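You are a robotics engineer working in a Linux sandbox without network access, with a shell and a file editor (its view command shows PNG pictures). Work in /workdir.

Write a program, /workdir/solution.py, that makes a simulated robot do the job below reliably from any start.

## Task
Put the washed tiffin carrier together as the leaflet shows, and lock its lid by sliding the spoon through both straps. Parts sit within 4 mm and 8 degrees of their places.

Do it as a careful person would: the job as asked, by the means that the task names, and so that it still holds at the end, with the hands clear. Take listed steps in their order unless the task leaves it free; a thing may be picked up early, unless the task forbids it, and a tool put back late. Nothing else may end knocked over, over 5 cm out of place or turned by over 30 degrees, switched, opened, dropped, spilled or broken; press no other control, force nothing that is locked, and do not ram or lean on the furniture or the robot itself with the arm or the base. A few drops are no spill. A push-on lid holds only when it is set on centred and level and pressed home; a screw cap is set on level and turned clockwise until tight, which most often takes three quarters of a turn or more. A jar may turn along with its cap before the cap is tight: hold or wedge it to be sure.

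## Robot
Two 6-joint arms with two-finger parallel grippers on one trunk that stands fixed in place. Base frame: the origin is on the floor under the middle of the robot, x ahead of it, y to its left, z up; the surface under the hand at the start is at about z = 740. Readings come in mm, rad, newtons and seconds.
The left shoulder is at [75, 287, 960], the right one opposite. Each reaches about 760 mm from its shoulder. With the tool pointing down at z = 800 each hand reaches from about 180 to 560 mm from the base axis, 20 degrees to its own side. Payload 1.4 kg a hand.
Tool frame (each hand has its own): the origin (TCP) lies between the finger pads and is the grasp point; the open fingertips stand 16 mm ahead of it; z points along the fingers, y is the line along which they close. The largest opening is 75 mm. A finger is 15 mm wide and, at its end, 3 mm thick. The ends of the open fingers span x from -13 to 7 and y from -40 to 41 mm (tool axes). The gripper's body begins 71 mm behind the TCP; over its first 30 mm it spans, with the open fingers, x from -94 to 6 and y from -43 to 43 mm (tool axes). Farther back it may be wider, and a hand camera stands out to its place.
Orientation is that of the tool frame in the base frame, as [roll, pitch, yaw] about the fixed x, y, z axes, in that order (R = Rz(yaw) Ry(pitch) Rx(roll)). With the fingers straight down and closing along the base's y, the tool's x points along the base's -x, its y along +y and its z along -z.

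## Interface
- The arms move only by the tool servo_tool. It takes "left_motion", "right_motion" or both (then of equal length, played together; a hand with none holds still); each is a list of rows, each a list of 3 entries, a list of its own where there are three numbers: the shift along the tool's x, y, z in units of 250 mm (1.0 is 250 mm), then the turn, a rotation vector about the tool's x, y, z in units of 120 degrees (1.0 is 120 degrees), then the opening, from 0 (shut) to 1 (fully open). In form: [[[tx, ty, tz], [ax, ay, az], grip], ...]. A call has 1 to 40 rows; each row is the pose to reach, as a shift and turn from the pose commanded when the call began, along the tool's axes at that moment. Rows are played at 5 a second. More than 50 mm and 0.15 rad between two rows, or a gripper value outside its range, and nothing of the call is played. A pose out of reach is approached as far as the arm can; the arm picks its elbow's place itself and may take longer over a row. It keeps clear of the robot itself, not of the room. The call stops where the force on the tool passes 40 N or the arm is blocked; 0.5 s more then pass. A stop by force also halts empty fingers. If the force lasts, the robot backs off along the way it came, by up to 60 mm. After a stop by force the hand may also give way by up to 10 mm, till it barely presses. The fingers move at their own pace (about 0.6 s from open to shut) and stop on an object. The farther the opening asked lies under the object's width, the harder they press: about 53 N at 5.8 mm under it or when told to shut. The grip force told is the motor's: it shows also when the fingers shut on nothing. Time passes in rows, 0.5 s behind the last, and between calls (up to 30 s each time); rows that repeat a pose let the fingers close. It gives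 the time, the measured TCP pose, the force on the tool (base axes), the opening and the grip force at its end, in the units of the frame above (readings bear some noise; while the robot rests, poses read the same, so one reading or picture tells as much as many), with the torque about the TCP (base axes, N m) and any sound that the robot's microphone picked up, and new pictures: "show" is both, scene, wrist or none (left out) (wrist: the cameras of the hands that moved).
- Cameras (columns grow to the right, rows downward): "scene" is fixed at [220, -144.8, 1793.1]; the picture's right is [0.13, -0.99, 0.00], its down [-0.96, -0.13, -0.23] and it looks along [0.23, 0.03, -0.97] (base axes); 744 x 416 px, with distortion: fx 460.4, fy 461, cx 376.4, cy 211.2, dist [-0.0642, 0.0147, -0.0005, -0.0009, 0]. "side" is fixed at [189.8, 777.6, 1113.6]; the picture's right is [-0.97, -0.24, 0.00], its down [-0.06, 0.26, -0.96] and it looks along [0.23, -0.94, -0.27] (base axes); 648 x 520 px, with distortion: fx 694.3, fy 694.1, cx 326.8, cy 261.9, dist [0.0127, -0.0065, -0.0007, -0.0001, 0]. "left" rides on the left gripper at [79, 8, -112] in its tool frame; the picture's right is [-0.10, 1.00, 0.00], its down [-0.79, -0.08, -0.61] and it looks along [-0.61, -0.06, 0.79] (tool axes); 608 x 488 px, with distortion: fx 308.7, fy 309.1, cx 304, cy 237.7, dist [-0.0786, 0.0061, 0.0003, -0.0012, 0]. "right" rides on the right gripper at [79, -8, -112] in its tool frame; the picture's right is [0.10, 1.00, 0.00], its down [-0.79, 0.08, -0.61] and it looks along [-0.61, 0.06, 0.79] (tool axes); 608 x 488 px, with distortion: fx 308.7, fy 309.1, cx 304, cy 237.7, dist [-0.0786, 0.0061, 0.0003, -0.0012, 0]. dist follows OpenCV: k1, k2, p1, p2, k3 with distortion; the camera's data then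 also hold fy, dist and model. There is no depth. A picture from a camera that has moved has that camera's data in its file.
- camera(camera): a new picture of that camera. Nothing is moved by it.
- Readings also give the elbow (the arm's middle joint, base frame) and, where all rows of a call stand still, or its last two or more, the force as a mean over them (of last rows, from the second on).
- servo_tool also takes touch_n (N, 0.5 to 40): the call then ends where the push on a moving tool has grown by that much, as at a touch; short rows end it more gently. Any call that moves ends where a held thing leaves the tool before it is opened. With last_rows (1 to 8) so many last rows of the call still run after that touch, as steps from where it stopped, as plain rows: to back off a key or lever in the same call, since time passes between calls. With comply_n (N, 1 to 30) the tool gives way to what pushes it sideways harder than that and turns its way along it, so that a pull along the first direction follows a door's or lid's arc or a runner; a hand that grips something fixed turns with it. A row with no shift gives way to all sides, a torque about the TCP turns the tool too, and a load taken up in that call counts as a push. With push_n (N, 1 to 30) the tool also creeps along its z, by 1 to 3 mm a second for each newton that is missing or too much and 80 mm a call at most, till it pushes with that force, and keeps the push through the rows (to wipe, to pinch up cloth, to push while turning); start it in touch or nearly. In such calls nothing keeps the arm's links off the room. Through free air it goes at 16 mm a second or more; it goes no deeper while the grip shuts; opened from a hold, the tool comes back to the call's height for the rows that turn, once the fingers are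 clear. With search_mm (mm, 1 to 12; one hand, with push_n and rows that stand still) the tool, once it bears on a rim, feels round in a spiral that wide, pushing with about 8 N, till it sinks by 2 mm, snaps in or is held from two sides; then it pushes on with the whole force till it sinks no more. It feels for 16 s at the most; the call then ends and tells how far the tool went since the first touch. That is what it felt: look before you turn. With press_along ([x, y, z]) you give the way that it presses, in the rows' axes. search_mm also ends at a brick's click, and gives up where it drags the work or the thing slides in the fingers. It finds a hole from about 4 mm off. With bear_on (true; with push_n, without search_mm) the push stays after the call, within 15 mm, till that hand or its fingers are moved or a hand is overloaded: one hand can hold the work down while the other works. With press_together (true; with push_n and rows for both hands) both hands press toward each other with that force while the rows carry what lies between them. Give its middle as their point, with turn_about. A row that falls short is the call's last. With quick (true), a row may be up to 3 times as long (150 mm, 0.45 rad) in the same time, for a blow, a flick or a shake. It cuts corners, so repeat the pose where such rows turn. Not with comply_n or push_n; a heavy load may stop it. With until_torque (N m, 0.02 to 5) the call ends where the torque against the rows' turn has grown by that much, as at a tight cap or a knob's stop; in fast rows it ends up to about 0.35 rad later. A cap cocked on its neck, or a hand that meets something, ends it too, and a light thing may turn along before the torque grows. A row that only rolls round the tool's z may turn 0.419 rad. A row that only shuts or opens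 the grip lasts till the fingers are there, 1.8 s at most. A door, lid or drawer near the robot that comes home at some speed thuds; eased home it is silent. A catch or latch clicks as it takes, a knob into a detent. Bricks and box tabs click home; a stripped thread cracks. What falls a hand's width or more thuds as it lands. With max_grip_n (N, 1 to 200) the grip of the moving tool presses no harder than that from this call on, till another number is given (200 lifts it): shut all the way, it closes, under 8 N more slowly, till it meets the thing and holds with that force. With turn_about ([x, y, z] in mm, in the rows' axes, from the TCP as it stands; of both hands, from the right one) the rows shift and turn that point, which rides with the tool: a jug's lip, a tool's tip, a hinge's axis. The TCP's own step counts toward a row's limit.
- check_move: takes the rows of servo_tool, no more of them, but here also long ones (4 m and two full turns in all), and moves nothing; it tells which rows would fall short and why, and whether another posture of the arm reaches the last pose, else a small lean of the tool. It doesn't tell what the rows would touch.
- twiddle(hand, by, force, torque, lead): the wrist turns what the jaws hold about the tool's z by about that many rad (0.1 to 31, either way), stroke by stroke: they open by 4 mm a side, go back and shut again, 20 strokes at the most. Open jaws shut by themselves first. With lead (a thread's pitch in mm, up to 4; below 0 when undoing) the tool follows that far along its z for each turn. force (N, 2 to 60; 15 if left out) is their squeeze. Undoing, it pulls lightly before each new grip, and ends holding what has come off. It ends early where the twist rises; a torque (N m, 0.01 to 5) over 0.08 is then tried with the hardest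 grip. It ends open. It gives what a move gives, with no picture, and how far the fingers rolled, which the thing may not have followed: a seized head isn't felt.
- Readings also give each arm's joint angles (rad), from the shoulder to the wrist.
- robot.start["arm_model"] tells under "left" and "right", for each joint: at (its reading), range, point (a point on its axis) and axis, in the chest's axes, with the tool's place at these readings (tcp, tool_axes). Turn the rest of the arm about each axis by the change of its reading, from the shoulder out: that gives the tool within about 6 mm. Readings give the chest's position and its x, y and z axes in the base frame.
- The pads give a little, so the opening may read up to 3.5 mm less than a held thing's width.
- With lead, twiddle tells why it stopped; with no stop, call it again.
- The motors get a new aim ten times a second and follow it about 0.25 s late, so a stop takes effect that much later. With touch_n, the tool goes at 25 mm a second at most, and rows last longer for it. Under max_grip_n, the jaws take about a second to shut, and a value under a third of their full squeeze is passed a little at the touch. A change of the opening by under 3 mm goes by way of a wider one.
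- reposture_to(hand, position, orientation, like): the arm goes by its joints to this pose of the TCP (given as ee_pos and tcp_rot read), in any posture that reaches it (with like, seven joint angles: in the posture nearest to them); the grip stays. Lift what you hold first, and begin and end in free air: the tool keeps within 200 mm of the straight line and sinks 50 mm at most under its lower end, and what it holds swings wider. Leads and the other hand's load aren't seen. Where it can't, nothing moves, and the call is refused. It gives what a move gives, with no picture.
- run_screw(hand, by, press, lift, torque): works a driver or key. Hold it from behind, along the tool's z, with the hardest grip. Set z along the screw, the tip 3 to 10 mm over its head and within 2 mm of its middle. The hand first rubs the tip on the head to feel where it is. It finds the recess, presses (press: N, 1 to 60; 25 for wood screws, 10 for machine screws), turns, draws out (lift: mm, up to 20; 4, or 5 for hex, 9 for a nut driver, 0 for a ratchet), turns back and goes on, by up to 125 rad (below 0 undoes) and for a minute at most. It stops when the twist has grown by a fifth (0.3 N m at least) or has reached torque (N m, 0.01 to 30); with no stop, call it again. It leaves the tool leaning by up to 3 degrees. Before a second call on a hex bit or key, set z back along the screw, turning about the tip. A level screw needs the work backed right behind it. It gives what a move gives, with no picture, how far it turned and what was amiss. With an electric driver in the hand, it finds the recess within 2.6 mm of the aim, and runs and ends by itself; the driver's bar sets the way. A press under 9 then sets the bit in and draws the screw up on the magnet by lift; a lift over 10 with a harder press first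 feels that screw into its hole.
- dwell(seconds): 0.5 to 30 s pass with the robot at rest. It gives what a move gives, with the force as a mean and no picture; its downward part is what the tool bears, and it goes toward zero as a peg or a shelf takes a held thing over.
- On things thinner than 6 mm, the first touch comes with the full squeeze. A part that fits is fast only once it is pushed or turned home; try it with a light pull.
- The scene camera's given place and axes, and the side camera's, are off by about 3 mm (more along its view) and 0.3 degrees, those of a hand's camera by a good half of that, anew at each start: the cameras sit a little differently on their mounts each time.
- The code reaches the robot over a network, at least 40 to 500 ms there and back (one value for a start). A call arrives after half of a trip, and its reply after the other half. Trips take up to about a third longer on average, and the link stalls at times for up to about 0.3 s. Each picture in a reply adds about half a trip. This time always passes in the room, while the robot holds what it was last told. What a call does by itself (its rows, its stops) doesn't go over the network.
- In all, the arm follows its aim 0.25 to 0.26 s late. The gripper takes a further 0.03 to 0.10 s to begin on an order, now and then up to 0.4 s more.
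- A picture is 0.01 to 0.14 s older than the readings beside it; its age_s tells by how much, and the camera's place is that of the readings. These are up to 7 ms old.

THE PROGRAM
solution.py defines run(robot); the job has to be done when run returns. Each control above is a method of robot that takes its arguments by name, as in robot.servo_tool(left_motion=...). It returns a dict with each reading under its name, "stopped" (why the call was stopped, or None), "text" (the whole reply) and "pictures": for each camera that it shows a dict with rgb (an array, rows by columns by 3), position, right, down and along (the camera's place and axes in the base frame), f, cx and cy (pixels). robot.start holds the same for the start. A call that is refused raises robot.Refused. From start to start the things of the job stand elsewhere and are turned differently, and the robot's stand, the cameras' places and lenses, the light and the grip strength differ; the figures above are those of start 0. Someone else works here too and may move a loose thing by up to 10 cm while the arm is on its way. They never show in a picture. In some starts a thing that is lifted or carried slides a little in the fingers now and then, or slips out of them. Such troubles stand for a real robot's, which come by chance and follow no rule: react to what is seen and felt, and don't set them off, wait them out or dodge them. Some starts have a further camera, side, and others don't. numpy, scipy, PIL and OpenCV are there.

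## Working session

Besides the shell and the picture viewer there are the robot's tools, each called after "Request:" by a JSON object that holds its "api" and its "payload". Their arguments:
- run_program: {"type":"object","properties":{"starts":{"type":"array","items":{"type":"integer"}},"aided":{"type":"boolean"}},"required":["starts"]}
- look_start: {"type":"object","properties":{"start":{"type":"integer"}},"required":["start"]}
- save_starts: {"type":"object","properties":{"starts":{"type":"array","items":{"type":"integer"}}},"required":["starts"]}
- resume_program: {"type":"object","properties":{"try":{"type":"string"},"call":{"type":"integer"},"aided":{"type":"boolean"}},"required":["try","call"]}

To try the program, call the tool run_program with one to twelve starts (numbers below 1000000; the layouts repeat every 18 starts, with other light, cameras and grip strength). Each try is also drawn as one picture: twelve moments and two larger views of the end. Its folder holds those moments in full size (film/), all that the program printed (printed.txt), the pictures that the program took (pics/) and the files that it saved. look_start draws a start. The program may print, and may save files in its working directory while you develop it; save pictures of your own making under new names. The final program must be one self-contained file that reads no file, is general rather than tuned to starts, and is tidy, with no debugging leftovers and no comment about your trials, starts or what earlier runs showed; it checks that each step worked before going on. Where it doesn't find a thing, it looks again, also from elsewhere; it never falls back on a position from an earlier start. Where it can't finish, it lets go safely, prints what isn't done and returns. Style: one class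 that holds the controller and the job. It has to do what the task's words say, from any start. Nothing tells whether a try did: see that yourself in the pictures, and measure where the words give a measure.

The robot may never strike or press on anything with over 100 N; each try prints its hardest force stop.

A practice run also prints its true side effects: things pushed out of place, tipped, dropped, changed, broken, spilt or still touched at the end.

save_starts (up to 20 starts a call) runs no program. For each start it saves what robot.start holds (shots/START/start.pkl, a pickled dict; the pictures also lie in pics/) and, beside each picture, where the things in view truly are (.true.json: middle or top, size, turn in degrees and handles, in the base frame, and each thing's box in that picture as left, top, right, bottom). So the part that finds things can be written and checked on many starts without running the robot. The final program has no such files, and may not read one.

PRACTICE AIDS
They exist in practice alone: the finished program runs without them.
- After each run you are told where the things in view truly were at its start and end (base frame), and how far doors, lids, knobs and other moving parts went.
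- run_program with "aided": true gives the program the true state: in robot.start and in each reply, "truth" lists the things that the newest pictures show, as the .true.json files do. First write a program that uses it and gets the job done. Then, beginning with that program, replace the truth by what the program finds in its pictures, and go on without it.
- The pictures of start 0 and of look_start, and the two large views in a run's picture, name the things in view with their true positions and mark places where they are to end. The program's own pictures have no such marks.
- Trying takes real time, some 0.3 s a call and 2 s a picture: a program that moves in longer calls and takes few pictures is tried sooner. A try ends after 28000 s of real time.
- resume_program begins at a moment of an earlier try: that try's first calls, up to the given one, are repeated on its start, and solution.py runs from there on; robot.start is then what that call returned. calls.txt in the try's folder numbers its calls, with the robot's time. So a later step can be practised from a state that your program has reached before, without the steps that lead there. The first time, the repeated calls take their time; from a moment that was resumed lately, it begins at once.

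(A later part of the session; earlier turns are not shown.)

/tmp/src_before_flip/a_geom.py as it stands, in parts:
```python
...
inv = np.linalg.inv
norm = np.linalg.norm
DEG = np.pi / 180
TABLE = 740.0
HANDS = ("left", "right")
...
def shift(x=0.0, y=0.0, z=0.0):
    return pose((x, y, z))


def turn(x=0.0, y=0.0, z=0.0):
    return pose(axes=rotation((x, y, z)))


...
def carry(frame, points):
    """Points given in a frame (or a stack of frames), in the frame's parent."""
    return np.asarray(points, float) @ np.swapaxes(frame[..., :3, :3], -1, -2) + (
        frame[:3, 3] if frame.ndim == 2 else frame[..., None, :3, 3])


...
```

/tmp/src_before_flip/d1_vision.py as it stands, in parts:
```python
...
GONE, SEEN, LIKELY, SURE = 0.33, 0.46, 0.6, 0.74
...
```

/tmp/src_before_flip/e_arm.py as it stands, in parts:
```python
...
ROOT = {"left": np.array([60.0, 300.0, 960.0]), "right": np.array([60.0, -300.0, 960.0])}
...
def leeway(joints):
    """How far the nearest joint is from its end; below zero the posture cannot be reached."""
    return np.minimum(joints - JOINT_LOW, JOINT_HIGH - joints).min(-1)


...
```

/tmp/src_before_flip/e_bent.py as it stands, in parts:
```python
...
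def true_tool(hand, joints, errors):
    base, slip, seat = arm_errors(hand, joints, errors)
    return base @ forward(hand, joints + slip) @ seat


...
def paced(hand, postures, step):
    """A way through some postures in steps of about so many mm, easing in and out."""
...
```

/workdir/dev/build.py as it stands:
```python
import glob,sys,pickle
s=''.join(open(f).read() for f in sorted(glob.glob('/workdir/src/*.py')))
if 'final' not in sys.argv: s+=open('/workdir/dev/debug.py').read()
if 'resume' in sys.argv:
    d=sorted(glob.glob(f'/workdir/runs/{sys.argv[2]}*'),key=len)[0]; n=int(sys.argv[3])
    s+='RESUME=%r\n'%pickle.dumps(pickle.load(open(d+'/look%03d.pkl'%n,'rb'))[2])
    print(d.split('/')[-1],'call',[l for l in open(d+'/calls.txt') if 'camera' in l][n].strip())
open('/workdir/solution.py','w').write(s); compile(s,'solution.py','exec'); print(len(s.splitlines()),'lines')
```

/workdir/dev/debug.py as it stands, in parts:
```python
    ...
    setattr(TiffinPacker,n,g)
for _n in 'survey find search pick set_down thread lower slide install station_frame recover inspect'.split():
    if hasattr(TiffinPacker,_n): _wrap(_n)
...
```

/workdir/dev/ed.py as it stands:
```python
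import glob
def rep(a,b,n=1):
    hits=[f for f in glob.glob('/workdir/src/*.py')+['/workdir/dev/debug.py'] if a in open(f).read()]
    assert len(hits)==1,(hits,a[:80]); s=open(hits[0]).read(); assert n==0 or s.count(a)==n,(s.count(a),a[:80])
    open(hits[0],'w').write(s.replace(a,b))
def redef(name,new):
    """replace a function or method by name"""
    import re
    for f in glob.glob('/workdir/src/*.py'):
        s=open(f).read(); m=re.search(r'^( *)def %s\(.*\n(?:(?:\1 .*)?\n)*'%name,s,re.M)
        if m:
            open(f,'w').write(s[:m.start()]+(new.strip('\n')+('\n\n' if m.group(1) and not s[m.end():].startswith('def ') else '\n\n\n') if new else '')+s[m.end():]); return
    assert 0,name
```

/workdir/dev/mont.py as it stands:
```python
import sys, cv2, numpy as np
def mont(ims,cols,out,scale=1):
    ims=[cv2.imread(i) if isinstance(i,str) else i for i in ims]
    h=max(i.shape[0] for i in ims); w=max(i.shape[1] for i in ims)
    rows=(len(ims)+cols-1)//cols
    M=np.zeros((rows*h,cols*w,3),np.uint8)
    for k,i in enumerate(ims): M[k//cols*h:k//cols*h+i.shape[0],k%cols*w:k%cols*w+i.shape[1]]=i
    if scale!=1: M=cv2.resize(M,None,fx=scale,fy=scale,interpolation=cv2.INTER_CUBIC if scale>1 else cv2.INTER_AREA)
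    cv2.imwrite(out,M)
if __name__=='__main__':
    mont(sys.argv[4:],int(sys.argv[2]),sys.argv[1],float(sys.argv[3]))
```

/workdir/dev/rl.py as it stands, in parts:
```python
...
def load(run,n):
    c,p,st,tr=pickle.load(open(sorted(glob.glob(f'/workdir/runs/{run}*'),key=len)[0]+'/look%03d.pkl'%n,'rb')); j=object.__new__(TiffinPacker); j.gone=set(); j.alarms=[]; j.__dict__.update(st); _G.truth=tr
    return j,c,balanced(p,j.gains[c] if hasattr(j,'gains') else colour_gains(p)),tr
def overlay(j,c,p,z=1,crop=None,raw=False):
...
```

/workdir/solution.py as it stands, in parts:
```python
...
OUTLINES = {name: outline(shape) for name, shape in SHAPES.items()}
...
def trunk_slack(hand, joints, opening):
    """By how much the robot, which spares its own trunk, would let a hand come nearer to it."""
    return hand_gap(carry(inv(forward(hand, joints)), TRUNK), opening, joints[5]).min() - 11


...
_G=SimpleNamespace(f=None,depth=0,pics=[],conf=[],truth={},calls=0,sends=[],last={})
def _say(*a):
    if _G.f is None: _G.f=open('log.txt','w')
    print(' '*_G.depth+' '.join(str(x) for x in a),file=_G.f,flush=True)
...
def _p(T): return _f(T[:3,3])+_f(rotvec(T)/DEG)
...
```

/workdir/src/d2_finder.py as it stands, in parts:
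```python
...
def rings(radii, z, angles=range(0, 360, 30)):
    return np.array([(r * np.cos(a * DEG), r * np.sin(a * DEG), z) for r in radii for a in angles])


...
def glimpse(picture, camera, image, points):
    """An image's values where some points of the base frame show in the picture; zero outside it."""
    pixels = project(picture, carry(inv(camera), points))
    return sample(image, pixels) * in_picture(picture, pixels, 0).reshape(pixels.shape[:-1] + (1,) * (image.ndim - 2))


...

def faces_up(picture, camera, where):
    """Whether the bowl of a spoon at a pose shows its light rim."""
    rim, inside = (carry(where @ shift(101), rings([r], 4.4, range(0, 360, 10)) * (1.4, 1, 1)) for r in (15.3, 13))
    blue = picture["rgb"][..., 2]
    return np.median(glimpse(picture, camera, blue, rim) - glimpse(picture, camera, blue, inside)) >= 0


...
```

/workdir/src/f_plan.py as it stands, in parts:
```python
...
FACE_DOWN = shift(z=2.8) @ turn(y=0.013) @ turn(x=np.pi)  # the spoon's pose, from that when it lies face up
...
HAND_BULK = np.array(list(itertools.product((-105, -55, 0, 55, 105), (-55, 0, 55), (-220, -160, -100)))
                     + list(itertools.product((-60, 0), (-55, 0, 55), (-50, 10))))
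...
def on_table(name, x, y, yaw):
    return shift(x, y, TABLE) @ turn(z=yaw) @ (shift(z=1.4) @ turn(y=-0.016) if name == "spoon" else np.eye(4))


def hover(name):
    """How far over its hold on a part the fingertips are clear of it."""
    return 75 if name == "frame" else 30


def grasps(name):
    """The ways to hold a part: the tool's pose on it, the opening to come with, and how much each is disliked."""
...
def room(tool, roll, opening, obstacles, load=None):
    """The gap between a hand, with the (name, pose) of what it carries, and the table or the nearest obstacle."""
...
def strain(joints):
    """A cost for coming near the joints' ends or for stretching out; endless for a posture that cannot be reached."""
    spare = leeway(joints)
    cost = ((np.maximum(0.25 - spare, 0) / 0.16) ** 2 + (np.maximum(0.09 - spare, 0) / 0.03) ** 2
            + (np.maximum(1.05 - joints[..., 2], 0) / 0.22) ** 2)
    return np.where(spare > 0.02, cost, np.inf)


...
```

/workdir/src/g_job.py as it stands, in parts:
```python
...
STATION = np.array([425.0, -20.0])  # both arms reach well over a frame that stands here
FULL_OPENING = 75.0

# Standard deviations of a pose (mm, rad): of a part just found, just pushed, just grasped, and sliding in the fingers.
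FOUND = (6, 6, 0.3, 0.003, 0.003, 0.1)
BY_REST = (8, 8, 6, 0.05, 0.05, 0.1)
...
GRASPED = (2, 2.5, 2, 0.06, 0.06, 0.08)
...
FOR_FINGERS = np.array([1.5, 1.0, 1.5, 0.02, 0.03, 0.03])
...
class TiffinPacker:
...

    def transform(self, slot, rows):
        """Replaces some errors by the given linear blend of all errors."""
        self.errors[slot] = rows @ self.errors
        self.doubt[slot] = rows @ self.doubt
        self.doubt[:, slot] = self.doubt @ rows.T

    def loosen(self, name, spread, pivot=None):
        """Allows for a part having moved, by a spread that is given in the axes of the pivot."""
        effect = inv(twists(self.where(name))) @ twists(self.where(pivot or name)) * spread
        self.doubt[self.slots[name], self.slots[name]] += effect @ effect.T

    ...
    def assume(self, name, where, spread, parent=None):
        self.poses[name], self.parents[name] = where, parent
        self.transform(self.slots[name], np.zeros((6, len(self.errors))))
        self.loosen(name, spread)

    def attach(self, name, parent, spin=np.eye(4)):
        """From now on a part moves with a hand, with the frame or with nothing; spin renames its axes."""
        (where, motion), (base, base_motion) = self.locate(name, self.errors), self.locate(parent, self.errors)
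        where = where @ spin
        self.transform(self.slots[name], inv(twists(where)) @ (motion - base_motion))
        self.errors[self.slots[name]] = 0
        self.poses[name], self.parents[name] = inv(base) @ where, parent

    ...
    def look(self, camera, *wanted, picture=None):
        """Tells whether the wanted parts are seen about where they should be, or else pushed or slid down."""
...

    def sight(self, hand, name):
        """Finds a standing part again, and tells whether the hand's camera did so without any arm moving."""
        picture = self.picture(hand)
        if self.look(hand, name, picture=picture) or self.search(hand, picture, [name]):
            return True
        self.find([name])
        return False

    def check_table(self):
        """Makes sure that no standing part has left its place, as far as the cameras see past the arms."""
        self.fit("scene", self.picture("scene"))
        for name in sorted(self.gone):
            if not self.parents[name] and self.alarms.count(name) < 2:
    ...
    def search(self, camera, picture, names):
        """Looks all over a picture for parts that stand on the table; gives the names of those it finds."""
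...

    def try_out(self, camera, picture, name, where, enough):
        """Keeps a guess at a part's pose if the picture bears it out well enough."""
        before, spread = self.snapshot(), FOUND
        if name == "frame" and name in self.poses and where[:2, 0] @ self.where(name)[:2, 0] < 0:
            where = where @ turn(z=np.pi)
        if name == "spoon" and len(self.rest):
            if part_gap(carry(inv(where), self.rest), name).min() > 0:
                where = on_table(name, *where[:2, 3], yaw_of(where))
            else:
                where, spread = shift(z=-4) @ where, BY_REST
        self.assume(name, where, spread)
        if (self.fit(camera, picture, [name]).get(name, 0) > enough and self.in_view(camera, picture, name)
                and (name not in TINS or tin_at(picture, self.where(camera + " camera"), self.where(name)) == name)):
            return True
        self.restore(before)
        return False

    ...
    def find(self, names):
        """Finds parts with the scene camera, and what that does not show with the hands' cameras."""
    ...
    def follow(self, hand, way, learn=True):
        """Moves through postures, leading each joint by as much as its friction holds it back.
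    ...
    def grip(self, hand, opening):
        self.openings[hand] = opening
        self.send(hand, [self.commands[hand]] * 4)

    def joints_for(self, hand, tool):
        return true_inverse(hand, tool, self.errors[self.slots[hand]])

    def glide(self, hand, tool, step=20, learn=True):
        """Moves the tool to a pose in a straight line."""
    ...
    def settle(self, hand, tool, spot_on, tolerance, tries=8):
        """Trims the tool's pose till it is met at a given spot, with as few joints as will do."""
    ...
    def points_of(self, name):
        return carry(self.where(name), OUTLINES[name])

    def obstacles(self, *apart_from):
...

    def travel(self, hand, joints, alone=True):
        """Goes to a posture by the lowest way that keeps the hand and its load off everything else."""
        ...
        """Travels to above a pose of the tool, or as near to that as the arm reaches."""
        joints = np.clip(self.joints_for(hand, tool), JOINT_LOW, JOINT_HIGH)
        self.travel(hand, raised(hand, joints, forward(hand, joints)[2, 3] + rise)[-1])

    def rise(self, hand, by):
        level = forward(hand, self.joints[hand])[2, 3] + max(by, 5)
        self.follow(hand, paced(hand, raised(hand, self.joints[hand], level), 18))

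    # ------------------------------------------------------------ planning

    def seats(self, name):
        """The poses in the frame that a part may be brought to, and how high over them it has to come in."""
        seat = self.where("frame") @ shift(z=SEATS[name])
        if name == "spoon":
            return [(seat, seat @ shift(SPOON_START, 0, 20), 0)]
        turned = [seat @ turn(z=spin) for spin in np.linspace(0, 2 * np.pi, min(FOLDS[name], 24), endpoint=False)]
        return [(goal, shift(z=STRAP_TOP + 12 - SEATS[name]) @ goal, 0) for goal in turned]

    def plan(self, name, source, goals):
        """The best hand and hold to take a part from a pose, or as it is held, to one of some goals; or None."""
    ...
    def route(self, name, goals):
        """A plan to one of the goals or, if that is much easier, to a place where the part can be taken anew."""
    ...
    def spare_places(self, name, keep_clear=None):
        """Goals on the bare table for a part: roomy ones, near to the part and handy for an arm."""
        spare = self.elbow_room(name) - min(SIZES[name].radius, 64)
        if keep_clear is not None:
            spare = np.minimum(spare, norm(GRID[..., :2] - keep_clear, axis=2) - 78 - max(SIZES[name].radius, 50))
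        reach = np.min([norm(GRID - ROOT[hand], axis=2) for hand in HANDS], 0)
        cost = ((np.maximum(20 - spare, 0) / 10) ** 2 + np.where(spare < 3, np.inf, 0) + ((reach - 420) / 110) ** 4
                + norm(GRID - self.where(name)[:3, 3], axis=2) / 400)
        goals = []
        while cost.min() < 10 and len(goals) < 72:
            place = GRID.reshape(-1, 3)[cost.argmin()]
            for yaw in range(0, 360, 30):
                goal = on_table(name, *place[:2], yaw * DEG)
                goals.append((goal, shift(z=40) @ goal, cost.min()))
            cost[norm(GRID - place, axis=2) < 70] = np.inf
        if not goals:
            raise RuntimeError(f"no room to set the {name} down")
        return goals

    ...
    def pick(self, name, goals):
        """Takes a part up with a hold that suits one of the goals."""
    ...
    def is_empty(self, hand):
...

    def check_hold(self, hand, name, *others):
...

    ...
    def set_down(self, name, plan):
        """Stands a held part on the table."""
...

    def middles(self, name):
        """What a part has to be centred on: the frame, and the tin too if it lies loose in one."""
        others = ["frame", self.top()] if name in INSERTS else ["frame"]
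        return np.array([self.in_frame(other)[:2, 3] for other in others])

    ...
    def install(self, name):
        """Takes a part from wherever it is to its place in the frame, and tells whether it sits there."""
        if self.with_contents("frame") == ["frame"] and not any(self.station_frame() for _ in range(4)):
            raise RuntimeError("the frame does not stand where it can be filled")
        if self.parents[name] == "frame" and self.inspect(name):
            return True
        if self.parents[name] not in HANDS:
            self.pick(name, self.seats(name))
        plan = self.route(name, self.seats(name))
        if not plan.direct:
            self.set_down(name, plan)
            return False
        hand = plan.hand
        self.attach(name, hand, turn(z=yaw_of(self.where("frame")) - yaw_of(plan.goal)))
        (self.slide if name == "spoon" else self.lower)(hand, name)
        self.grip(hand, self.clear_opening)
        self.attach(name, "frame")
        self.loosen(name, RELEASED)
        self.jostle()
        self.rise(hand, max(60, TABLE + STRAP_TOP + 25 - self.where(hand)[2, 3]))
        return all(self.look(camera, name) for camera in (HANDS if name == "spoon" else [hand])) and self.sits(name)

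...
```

```bash
cd /workdir && python3 - <<'E'
exec(open('dev/ed.py').read())
redef('faces_up','''def shows_rim(picture, camera, where):
    """Whether the bowl of a spoon at a pose has a light rim, which it lacks from below."""
    rim, inside = (carry(where @ shift(101), rings([r], 4.4, range(0, 360, 10)) * (1.4, 1, 1)) for r in (15.3, 13))
    blue = picture["rgb"][..., 2]
    return np.median(glimpse(picture, camera, blue, rim) - 1.03 * glimpse(picture, camera, blue, inside)) > 0
''')
redef('sight','''    def sight(self, hand, name):
        """Finds a standing part again, and tells whether the hand's camera did so without any arm moving."""
        picture = self.picture(hand)
        seen = self.look(hand, name, picture=picture) or bool(self.search(hand, picture, [name]))
        if name == "spoon" and not self.parents[name] and not self.is_face_down(name):
            eye, where = self.where(hand + " camera"), self.where(name)
            if not shows_rim(picture, eye, where) and self.try_out(hand, picture, name, where, LIKELY, FACE_DOWN):
                raise RuntimeError("the spoon lies face down")
        if not seen:
            self.find([name])
        return seen
''')
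rep('''    def try_out(self, camera, picture, name, where, enough):''','''    def try_out(self, camera, picture, name, where, enough, spin=np.eye(4)):''')
rep('''        self.assume(name, where, spread)
        if (self.fit''','''        self.assume(name, where @ spin, spread)
        if (self.fit''')
rep('''    def transform(self, slot, rows):''','''    def is_face_down(self, name):
        """Whether a part lies upside down, or is held by its underside."""
        return (self.poses[name][2, 2] > 0) == (self.parents[name] in HANDS)

    def transform(self, slot, rows):''')
rep('''                goal = on_table(name, *place[:2], yaw * DEG)
''','''                goal = on_table(name, *place[:2], yaw * DEG) @ (FACE_DOWN if self.is_face_down(name) else np.eye(4))
''')
rep('''        if self.parents[name] not in HANDS:
            self.pick(name, self.seats(name))
''','''        if self.is_face_down(name):
            self.turn_over(name)
        elif self.parents[name] not in HANDS:
            self.pick(name, self.seats(name))
''')
rep('''    def middles(self, name):''','''    def turn_over(self, name):
        """Rights a spoon that lies face down: one hand holds it out on its edge, and the other takes it from there."""
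        offers = [shift(400, y, TABLE + 250) @ turn(z=yaw * DEG) @ turn(x=roll * DEG)
                  for y, yaw, roll in itertools.product((-170, 0, 170), (-30, 0, 30), (-90, 90))]
        goals = [(offer, offer, plan.cost) for offer in offers if (plan := self.plan(name, offer, self.seats(name)))]
        if self.parents[name] not in HANDS:
            self.pick(name, goals)
        give = self.route(name, goals)
        if not give.direct:
            self.set_down(name, give)
        self.travel(give.hand, self.joints_for(give.hand, give.goal @ give.hold))
        self.check_hold(give.hand, name)
        take = self.plan(name, give.goal, self.seats(name))
        hand, self.openings[take.hand] = take.hand, take.opening
        self.travel(hand, self.joints_for(hand, self.where(name) @ shift(z=70) @ take.hold), alone=False)
        for gap in (hover(name), 0):
            self.check_hold(hand, name)
            tool = self.where(name) @ shift(z=gap) @ take.hold
            self.glide(hand, tool, 12)
        self.settle(hand, tool, tool, FOR_FINGERS, 4)
        self.grip(hand, 0)
        if self.is_empty(hand):
            raise RuntimeError(f"the fingers have missed the {name}")
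        self.grip(give.hand, self.clear_opening)
        self.attach(name, hand)
        self.loosen(name, GRASPED, hand)
        self.clear_opening = take.opening
        self.glide(give.hand, self.where(give.hand) @ shift(z=-70))
        self.check_hold(hand, name)

    def middles(self, name):''')
E
python3 dev/build.py resume 047_start201 89
```

```text
047_start201 call 381 736.6 s camera
1892 lines
```

```bash
cd /workdir && python3 - <<'E'
exec(open('dev/ed.py').read())
rep('''            self.turn_over(name)
        elif self.parents[name] not in HANDS:''','''            self.turn_over(name)
            return False
        if self.parents[name] not in HANDS:''')
rep('''            self.set_down(name, give)
''','''            self.set_down(name, give)
            return
''')
rep("station_frame recover inspect","station_frame recover inspect turn_over")
E
python3 dev/build.py resume 047_start201 90
```

```text
047_start201 call 384 744.0 s camera
1894 lines
```

Request:
{"api": "resume_program", "payload": {"try": "047_start201", "call": 384, "aided": true}}

```text
start 201: the program ran to its end; ended at 1047 s after 142 calls; force stops 0; side effects: none; picture: runs/050_start201/film.png
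truly, at the start (base frame, mm): tiffin frame middle [593.0, -86.0, 820.0], turned -100.0 degrees; green tin middle [402.0, -342.0, 763.0], turned -1.0 degrees; yellow tin middle [529.0, 114.0, 763.0], turned 89.0 degrees; red tin middle [372.0, 167.0, 763.0], turned -178.0 degrees; rice rack middle [437.0, -55.0, 755.0], turned -98.0 degrees; divider middle [439.0, -199.0, 755.0], turned -33.0 degrees; sauce cup middle [544.0, -229.0, 754.0], turned -168.0 degrees; tiffin lid middle [571.0, -332.0, 762.0], turned -1.0 degrees; long spoon middle [338.0, -122.0, 757.0], turned -90.0 degrees; spoon rest middle [338.0, -118.0, 748.0], turned -90.0 degrees; thumb nut middle [356.0, 330.0, 748.0], turned -90.0 degrees; new washer middle [441.0, 325.0, 759.0], turned -90.0 degrees; knurled headgear middle [526.0, 315.0, 778.0], turned -90.0 degrees
truly, at the end (base frame, mm): tiffin frame middle [418.0, 3.0, 820.0], turned -90.0 degrees; green tin middle [419.0, 3.0, 767.0], turned 91.0 degrees; yellow tin middle [419.0, 3.0, 809.0], turned 90.0 degrees; red tin middle [420.0, 2.0, 851.0], turned 90.0 degrees; rice rack middle [419.0, 3.0, 766.0], turned -173.0 degrees; divider middle [421.0, -9.0, 808.0], turned -89.0 degrees; sauce cup middle [420.0, 3.0, 849.0], turned 116.0 degrees; tiffin lid middle [418.0, 2.0, 890.0], turned 90.0 degrees; long spoon middle [419.0, -18.0, 881.0], turned -90.0 degrees; spoon rest middle [338.0, -119.0, 748.0], turned -90.0 degrees; cross handle middle [361.0, 575.0, 746.0], turned -75.0 degrees; thumb nut middle [356.0, 330.0, 748.0], turned -90.0 degrees
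Trying again: the spoon lies face down.
Trying again: lost sight of the spoon.
Trying again: the spoon lies face down.
```

```bash
cd /workdir && grep -v settle runs/050_start201/log.txt | cut -c1-175 | sed -n '1,/slide right/p' | sed 's/ frame \[[^]]*\]//' ; tail -3 runs/050_start201/log.txt | cut -c1-150
```

```text
> install spoon c0 t744
 > pick spoon  c0 t744
  plan spoon 7.7 right [110 -0 15] tilt 12 [418 1 880] 0.1s
  plan spoon 7.7 right [110 -0 15] tilt 12 [418 1 880] 0.2s
  fit#0 right OK spo:72/79/72
  fit#0 right OK spo:73/84/82
  !! the spoon lies face down
> recover c3 t754
 grip right 50 -> 50.2 0.2
 grip right 50 -> 50.2 0.0
 fit#1 scene OK fra:161/75/83 spo:57/80/74
> install spoon c9 t766
 > turn_over spoon c9 t766
  > pick spoon  c9 t766
   plan spoon 8.4 left [50 0 -13] tilt 148 [400 0 990] 0.1s
   plan spoon 8.4 left [50 0 -13] tilt 148 [400 0 990] 0.1s
   fit#2 left OK spo:40/85/85
   fit#3 scene OK fra:62/85/82
   fit#4 left OK spo:43/85/83
   grip left 0 -> 7.5 56.6
   fit#5 left OK spo:15/87/0
      spoon hold [50.7 1.5 -12.7] lean 177.8 rel [91.1 -28.8 -103.2][174.3 44.4 -3.4] TRUE [93.6 -27.2 -108.5] yaw 29 tilt 179
  plan spoon 0.1 left [51 1 -13] tilt 147 [400 0 990] 0.0s
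  fit#6 left OK spo:15/87/0
     spoon hold [50.8 1.4 -13.3] lean 90.3 rel [3.7 -17.5 112.3][80.8 47.6 47.7] TRUE [8.1 -17.5 111.5] yaw 62 tilt 92
  fit#7 right FAIL spo?31/5/8
  fit#7 right FAIL spo?29/13/12
  fit#7 right FAIL spo?29/13/12
  fit#7 right FAIL spo?32/11/11
  fit#7 right FAIL spo?36/12/14
  fit#7 right FAIL spo?39/20/25
  fit#7 right FAIL spo?45/21/14
  !! lost sight of the spoon
> recover c29 t814
 grip left 0 -> 7.7 57.0
 fit#8 left FAIL fra?39/41/42
 fit#8 left FAIL fra?39/40/38
 fit#8 left FAIL fra?39/42/41
 fit#8 left FAIL fra?39/41/41 spo?13/15/7
 fit#8 left FAIL fra?38/39/37 spo?22/10/9
 fit#8 left FAIL fra?37/39/36 spo?32/11/16
 fit#8 left FAIL fra?36/37/36 spo?45/8/12
 grip right 52 -> 52.3 0.1
 grip right 52 -> 52.3 0.1
 fit#9 scene OK fra:160/76/82 spo?52/5/7
plan spoon 0.7 left [51 1 -13] tilt 148 [424 152 744] 0.0s
> set_down spoon  c40 t839
 fit#10 left FAIL spo?15/10/0
 fit#10 left FAIL spo?16/12/0
 fit#10 left FAIL spo?16/12/0
 fit#10 left FAIL spo?16/6/0
 fit#10 left FAIL spo?30/16/30
 fit#10 left FAIL spo?27/13/22
 fit#10 left FAIL spo?32/19/31
 fit#11 scene OK fra:152/75/81
 put [6.5 -0.9 -0.0][0.5 1.4 -0.6] F [0.1, 1.7, 2.6]
 grip left 24 -> 23.7 0.1
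 fit#12 left OK spo:37/74/70
 fit#12 left OK spo:38/85/84
 !! the spoon lies face down
> recover c59 t882
 grip left 24 -> 23.7 0.1
 grip left 24 -> 23.7 0.1
 fit#13 scene OK fra:163/76/83 spo:57/78/73
> install spoon c65 t895
 > turn_over spoon c65 t895
  > pick spoon  c65 t895
   plan spoon 1.4 left [49 0 -13] tilt 159 [400 170 990] 0.0s
   fit#14 left OK spo:41/85/83
   fit#15 scene OK fra:166/76/83
   fit#16 left OK spo:28/85/82
   grip left 0 -> 7.7 57.2
   fit#17 left OK spo:13/87/0
      spoon hold [49.9 -0.3 -13.7] lean 178.5 rel [-148.7 13.1 -100.0][125.3 128.4 -2.3] TRUE [-148.3 13.0 -102.5] yaw 92 tilt 179
  plan spoon 0.4 left [50 -0 -14] tilt 158 [400 170 990] 0.0s
  fit#18 left OK spo:13/81/0
     spoon hold [49.9 -0.5 -13.3] lean 90.2 rel [-167.9 -24.4 107.7][70.0 68.1 67.5] TRUE [-164.0 -25.0 107.5] yaw 90 tilt 90
  fit#19 right OK spo:43/68/67
     spoon hold [51.2 0.5 -13.3] lean 89.6 rel [-167.0 -25.0 107.1][69.1 68.4 68.9] TRUE [-164.0 -24.0 107.5] yaw 90 tilt 90
  fit#20 right OK spo:42/68/66
     spoon hold [51.9 0.7 -12.9] lean 89.2 rel [-167.2 -25.3 106.9][68.8 68.4 69.5] TRUE [-165.0 -24.0 107.5] yaw 90 tilt 90
  grip right 0 -> 31.0 56.9
  grip left 24 -> 23.7 0.0
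  fit#21 right OK spo:42/69/68
     spoon hold [106.1 -0.2 5.4] lean 89.8 rel [-167.2 -25.1 107.9][69.3 68.6 69.0] TRUE [-165.0 -24.0 108.5] yaw 90 tilt 90
> install spoon c98 t963
 plan spoon 0.0 right [106 -0 5] tilt 21 [418 2 880] 0.0s
 > slide right spoon c98 t963
 fit#35 right OK spo:37/77/76
    spoon rel [-0.5 0.4 0.5][0.3 0.0 -0.1] frame [417.1 2.3 739.7] TRUE [0.0 1.0 0.5] yaw 0 tilt 0
END t 1046.6 cpu 28 pics 36 ['green', 'rack', 'yellow', 'divider', 'red', 'cup', 'lid', 'spoon']
```

```bash
cd /workdir && cat > /tmp/a.py <<'E'
exec(open('/workdir/dev/rl.py').read())
ims=[]
for n in (6,7,8,18,19,20):
    j,c,p,tr=load('050_start201',n)
    print(n,c,*([tr['spoon']['centre'],tr['spoon']['yaw'],tr['spoon']['tilt']] if 'spoon' in tr else []),j.joints['left'],j.joints['right'])
    ims.append(overlay(j,c,p,0.8))
mont(ims,3,'/workdir/v/a.png')
E
python3 /tmp/a.py
```

```text
6 left [419.0, -15.0, 992.0] -28.0 92 [-0.33  0.64  1.76 -0.55  1.18 -1.27] [ 1.3  -0.31  1.9   1.3   0.    0.  ]
7 right [446.0, 6.0, 1000.0] -68.0 95 [-0.32  0.64  1.75 -0.59  1.17 -1.28] [ 0.05  0.58  2.29 -1.51 -1.51 -1.19]
8 left [445.0, 6.0, 999.0] -68.0 95 [-0.32  0.64  1.75 -0.59  1.17 -1.28] [ 0.05  0.59  2.29 -1.51 -1.51 -1.19]
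18 left [414.0, 167.0, 988.0] 0.0 90 [ 0.14  0.54  2.21 -1.19  1.35 -1.6 ] [ 1.3  -0.3   1.89  1.3   0.   -0.  ]
19 right [415.0, 167.0, 988.0] 0.0 90 [ 0.14  0.54  2.21 -1.19  1.35 -1.6 ] [ 0.47  0.9   1.55 -1.1  -1.41 -1.47]
20 right [415.0, 168.0, 988.0] 0.0 90 [ 0.14  0.54  2.21 -1.19  1.35 -1.6 ] [ 0.54  0.94  1.4  -0.87 -1.37 -1.6 ]
```

View /workdir/v/a.png

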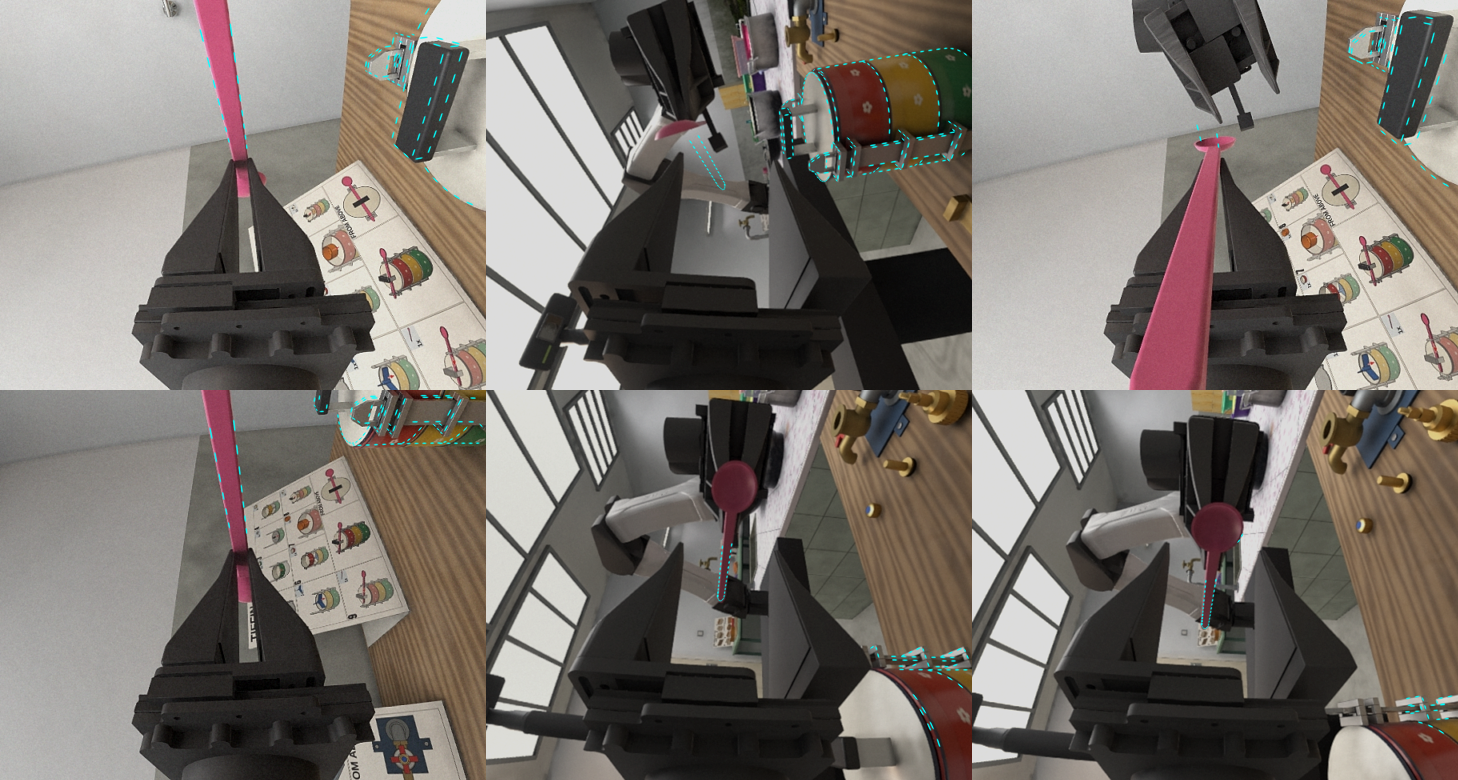

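```bash
cd /workdir && cat > /tmp/a.py <<'E'
exec(open('/workdir/dev/rl.py').read())
S=pickle.load(open('/workdir/runs/050_start201/sends.pkl','rb'))
for n in (7,19):
    j,c,p,tr=load('050_start201',n)
    s=min((s for s in S if s[0]=='right' and s[1]>8),key=lambda s:abs(s[8]-j.joints['right']).sum())
    way=s[-1]; tools=true_tool('right',way,j.errors[j.slots['right']])
    print([round(room(t,q[5],52,j.points_of('spoon'))) for t,q in zip(tools,way)][-16:])
    print([round(room(t,q[5],52,carry(j.where('left'),HAND_BULK))) for t,q in zip(tools,way)][-16:])
    print((inv(j.where('spoon'))@tools)[-16::3,:3,3].round())
    print(way[-1])
E
python3 /tmp/a.py
```

```text
[5, 0, 0, 0, 0, 0, 0, 5, 17, 27, 42, 58, 59, 62, 62, 63]
[19, 27, 12, 1, 0, 0, 0, 11, 24, 47, 71, 89, 98, 99, 99, 98]
[[-65.  12. -24.]
 [  0.  18. -25.]
 [ 53.  21.   0.]
 [ 88.  19.  43.]
 [103. -13.  81.]
 [ 99.  -7.  84.]]
[ 0.06  0.6   2.28 -1.83 -1.51 -1.18]
[35, 33, 26, 23, 22, 22, 22, 23, 24, 28, 30, 34, 47, 57, 58, 60]
[99, 99, 78, 56, 38, 22, 13, 14, 25, 34, 47, 65, 76, 87, 88, 90]
[[-96.  39.  40.]
 [-30.  46.  16.]
 [ 26.  52.  15.]
 [ 70.  52.  33.]
 [100.  43.  65.]
 [106.  -1.  77.]]
[ 0.47  0.89  1.56 -1.08 -1.41 -1.49]
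```

```bash
cd /workdir && python3 - <<'E'
exec(open('dev/ed.py').read())
rep('''FULL_OPENING = 75.0
''','''FULL_OPENING = 75.0
OUTWARD = {"left": np.eye(6)[0], "right": -np.eye(6)[0]}  # the joints' way to swing an arm away from the other one
HANDOVERS = [shift(360, 0, TABLE + 260) @ turn(z=-side * 0.45) @ turn(x=side * np.pi / 2) for side in (1, -1)]
''')
redef('turn_over','''    def turn_over(self, name):
        """Rights a spoon that lies face down: one hand holds it out on its edge, and the other takes it from there."""
        takes = [(place, plan) for place in HANDOVERS if (plan := self.plan(name, place, self.seats(name)))]
        if not takes:
            raise RuntimeError(f"no way to turn the {name} over")
        goals = [(place, place, plan.cost) for place, plan in takes]
        if self.parents[name] not in HANDS:
            self.pick(name, goals)
        give = self.route(name, goals)
        if give.direct:
            self.hand_over(name, give, takes[give.index][1])
        else:
            self.set_down(name, give)

    def hand_over(self, name, give, take):
        """Passes a held part to the other hand; give is the plan to where they meet, take the plan from there on."""
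        hand, self.openings[take.hand] = take.hand, take.opening
        meeting = self.joints_for(hand, give.goal @ take.hold)
        self.travel(hand, meeting + 0.7 * OUTWARD[hand])
        self.travel(give.hand, self.joints_for(give.hand, give.goal @ give.hold), alone=False)
        self.check_hold(give.hand, name)
        self.swing_out(hand, -0.52)
        for gap in (hover(name), 0):
            self.check_hold(hand, name)
            tool = self.where(name) @ shift(z=gap) @ take.hold
            self.glide(hand, tool, 12)
        self.settle(hand, tool, tool, FOR_FINGERS, 4)
        self.grip(hand, 0)
        if self.is_empty(hand):
            raise RuntimeError(f"the fingers have missed the {name}")
        self.grip(give.hand, give.opening)
        self.clear_opening = take.opening
        self.attach(name, hand)
        self.loosen(name, GRASPED, hand)
        self.swing_out(give.hand, 0.7)
        self.check_hold(hand, name)
''')
rep('''    # ------------------------------------------------------------ planning
''','''    def swing_out(self, hand, by):
        self.follow(hand, paced(hand, [self.joints[hand], self.joints[hand] + by * OUTWARD[hand]], 25))

    # ------------------------------------------------------------ planning
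''')
E
cat > /tmp/a.py <<'E'
exec(open('/workdir/dev/rl.py').read())
j,c,p,tr=load('050_start201',1)
for x,y,yaw in itertools.product((330,360,400),(0,40,80),(0.2,0.33,0.45,.6)):
    o=shift(x,y,1000)@turn(z=-yaw)@turn(x=np.pi/2)
    a=j.plan('spoon',o,j.seats('spoon'))
    if not a: continue
    q=[j.joints_for(a.hand,o@shift(z=z)@a.hold) for z in (0,45)]
    G=grasps('spoon'); st=strain(j.joints_for('left',o@G.holds))
    print(x,y,yaw,a.hand,'%.1f'%a.cost,leeway(np.array(q)),'r',norm((o@a.hold)[:3,3]-ROOT[a.hand]).round(),'n give',(st<3).sum(),(st<20).sum())
E
python3 /tmp/a.py
```

```text
330 0 0.2 right 0.8 [0.29 0.19] r 464.0 n give 36 38
330 0 0.33 right 0.2 [0.25 0.13] r 452.0 n give 29 34
330 0 0.45 right 0.2 [0.25 0.19] r 441.0 n give 27 28
330 0 0.6 right 0.0 [0.22 0.17] r 426.0 n give 19 20
330 40 0.2 right 0.2 [0.22 0.12] r 488.0 n give 30 36
330 40 0.33 right 0.2 [0.31 0.24] r 476.0 n give 28 28
330 40 0.45 right 0.0 [0.29 0.19] r 464.0 n give 20 20
330 40 0.6 right 0.0 [0.25 0.19] r 449.0 n give 13 14
330 80 0.2 right 0.2 [0.31 0.22] r 515.0 n give 27 27
330 80 0.33 right 0.0 [0.26 0.17] r 502.0 n give 20 20
330 80 0.45 right 0.0 [0.33 0.25] r 490.0 n give 13 15
330 80 0.6 right 0.0 [0.28 0.22] r 475.0 n give 10 11
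360 0 0.2 right 0.8 [0.29 0.17] r 489.0 n give 38 38
360 0 0.33 right 0.2 [0.22 0.12] r 477.0 n give 29 30
360 0 0.45 right 0.2 [0.29 0.24] r 466.0 n give 21 25
360 0 0.6 right 0.0 [0.27 0.2 ] r 451.0 n give 16 18
360 40 0.2 right 0.3 [0.19 0.1 ] r 511.0 n give 28 34
360 40 0.33 right 0.2 [0.32 0.23] r 500.0 n give 25 28
360 40 0.45 right 0.0 [0.26 0.17] r 488.0 n give 20 20
360 40 0.6 right 0.0 [0.3  0.23] r 473.0 n give 15 16
360 80 0.2 right 0.2 [0.28 0.19] r 537.0 n give 28 28
360 80 0.33 right 0.0 [0.23 0.14] r 524.0 n give 20 20
360 80 0.45 right 0.0 [0.35 0.27] r 513.0 n give 12 13
360 80 0.6 right 0.0 [0.33 0.26] r 497.0 n give 11 13
400 0 0.2 right 0.8 [0.26 0.16] r 523.0 n give 39 41
400 0 0.33 right 0.3 [0.2 0.1] r 511.0 n give 30 31
400 0 0.45 right 0.2 [0.32 0.22] r 500.0 n give 22 23
400 0 0.6 right 0.0 [0.28 0.19] r 485.0 n give 18 22
400 40 0.2 right 0.5 [0.16 0.07] r 544.0 n give 30 31
400 40 0.33 right 0.2 [0.29 0.2 ] r 532.0 n give 21 24
400 40 0.45 right 0.0 [0.23 0.14] r 521.0 n give 20 21
400 40 0.6 right 0.0 [0.37 0.3 ] r 506.0 n give 17 19
400 80 0.2 right 0.2 [0.24 0.16] r 567.0 n give 26 28
400 80 0.33 right 0.1 [0.19 0.11] r 555.0 n give 20 21
400 80 0.45 right 0.0 [0.32 0.24] r 544.0 n give 14 17
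400 80 0.6 right 0.0 [0.4  0.32] r 529.0 n give 14 16
```

```bash
cd /workdir && sed -i 's/-side \* 0.45/-side * 0.3/' src/g_job.py && cat > dev/drop2.py <<'E'

# ======== development: let the spoon fall rolled over, to exercise the recovery
_D=TiffinPacker
class TiffinPacker(_D):
    def slide(self,h,n):
        if not hasattr(_G,'rng'):
            r=_G.rng=np.random.default_rng(int(self.robot.start['pictures']['scene']['rgb'].astype(np.int64).sum()))
            obs=self.obstacles(n); f=self.where('frame')
            for k in range(40000):
                T=shift(r.uniform(330,480),r.uniform(-260,160),TABLE+r.uniform(90,150))@turn(z=r.uniform(-np.pi,np.pi))@turn(x=r.choice([-1,1])*r.uniform(100,130)*DEG)
                tool=T@inv(self.poses[n]); q=self.joints_for(h,tool); P=carry(T,OUTLINES[n])
                if leeway(q)>0.1 and norm(P[:,:2]-f[:2,3],axis=1).min()>75 and P[:,0].min()>self.rest[:,0].mean()-20 and room(tool,q[5],50,obs)>20 and trunk_slack(h,q,50)>20 and carry(tool,HAND_BULK)[:,2].min()>TABLE+25: break
            else: _say('!! no drop pose'); return _D.slide(self,h,n)
            self.travel(h,q); self.grip(h,50); self.openings[h]=0; _say('STOP dropped',n,_p(self.where(n)))
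            raise RuntimeError('dropped '+n)
        return _D.slide(self,h,n)
E
python3 dev/build.py && cat dev/drop2.py >> solution.py && python3 -c "compile(open('solution.py').read(),'s','exec')"; awk 'length>120' src/*.py
```

```text
1904 lines
```

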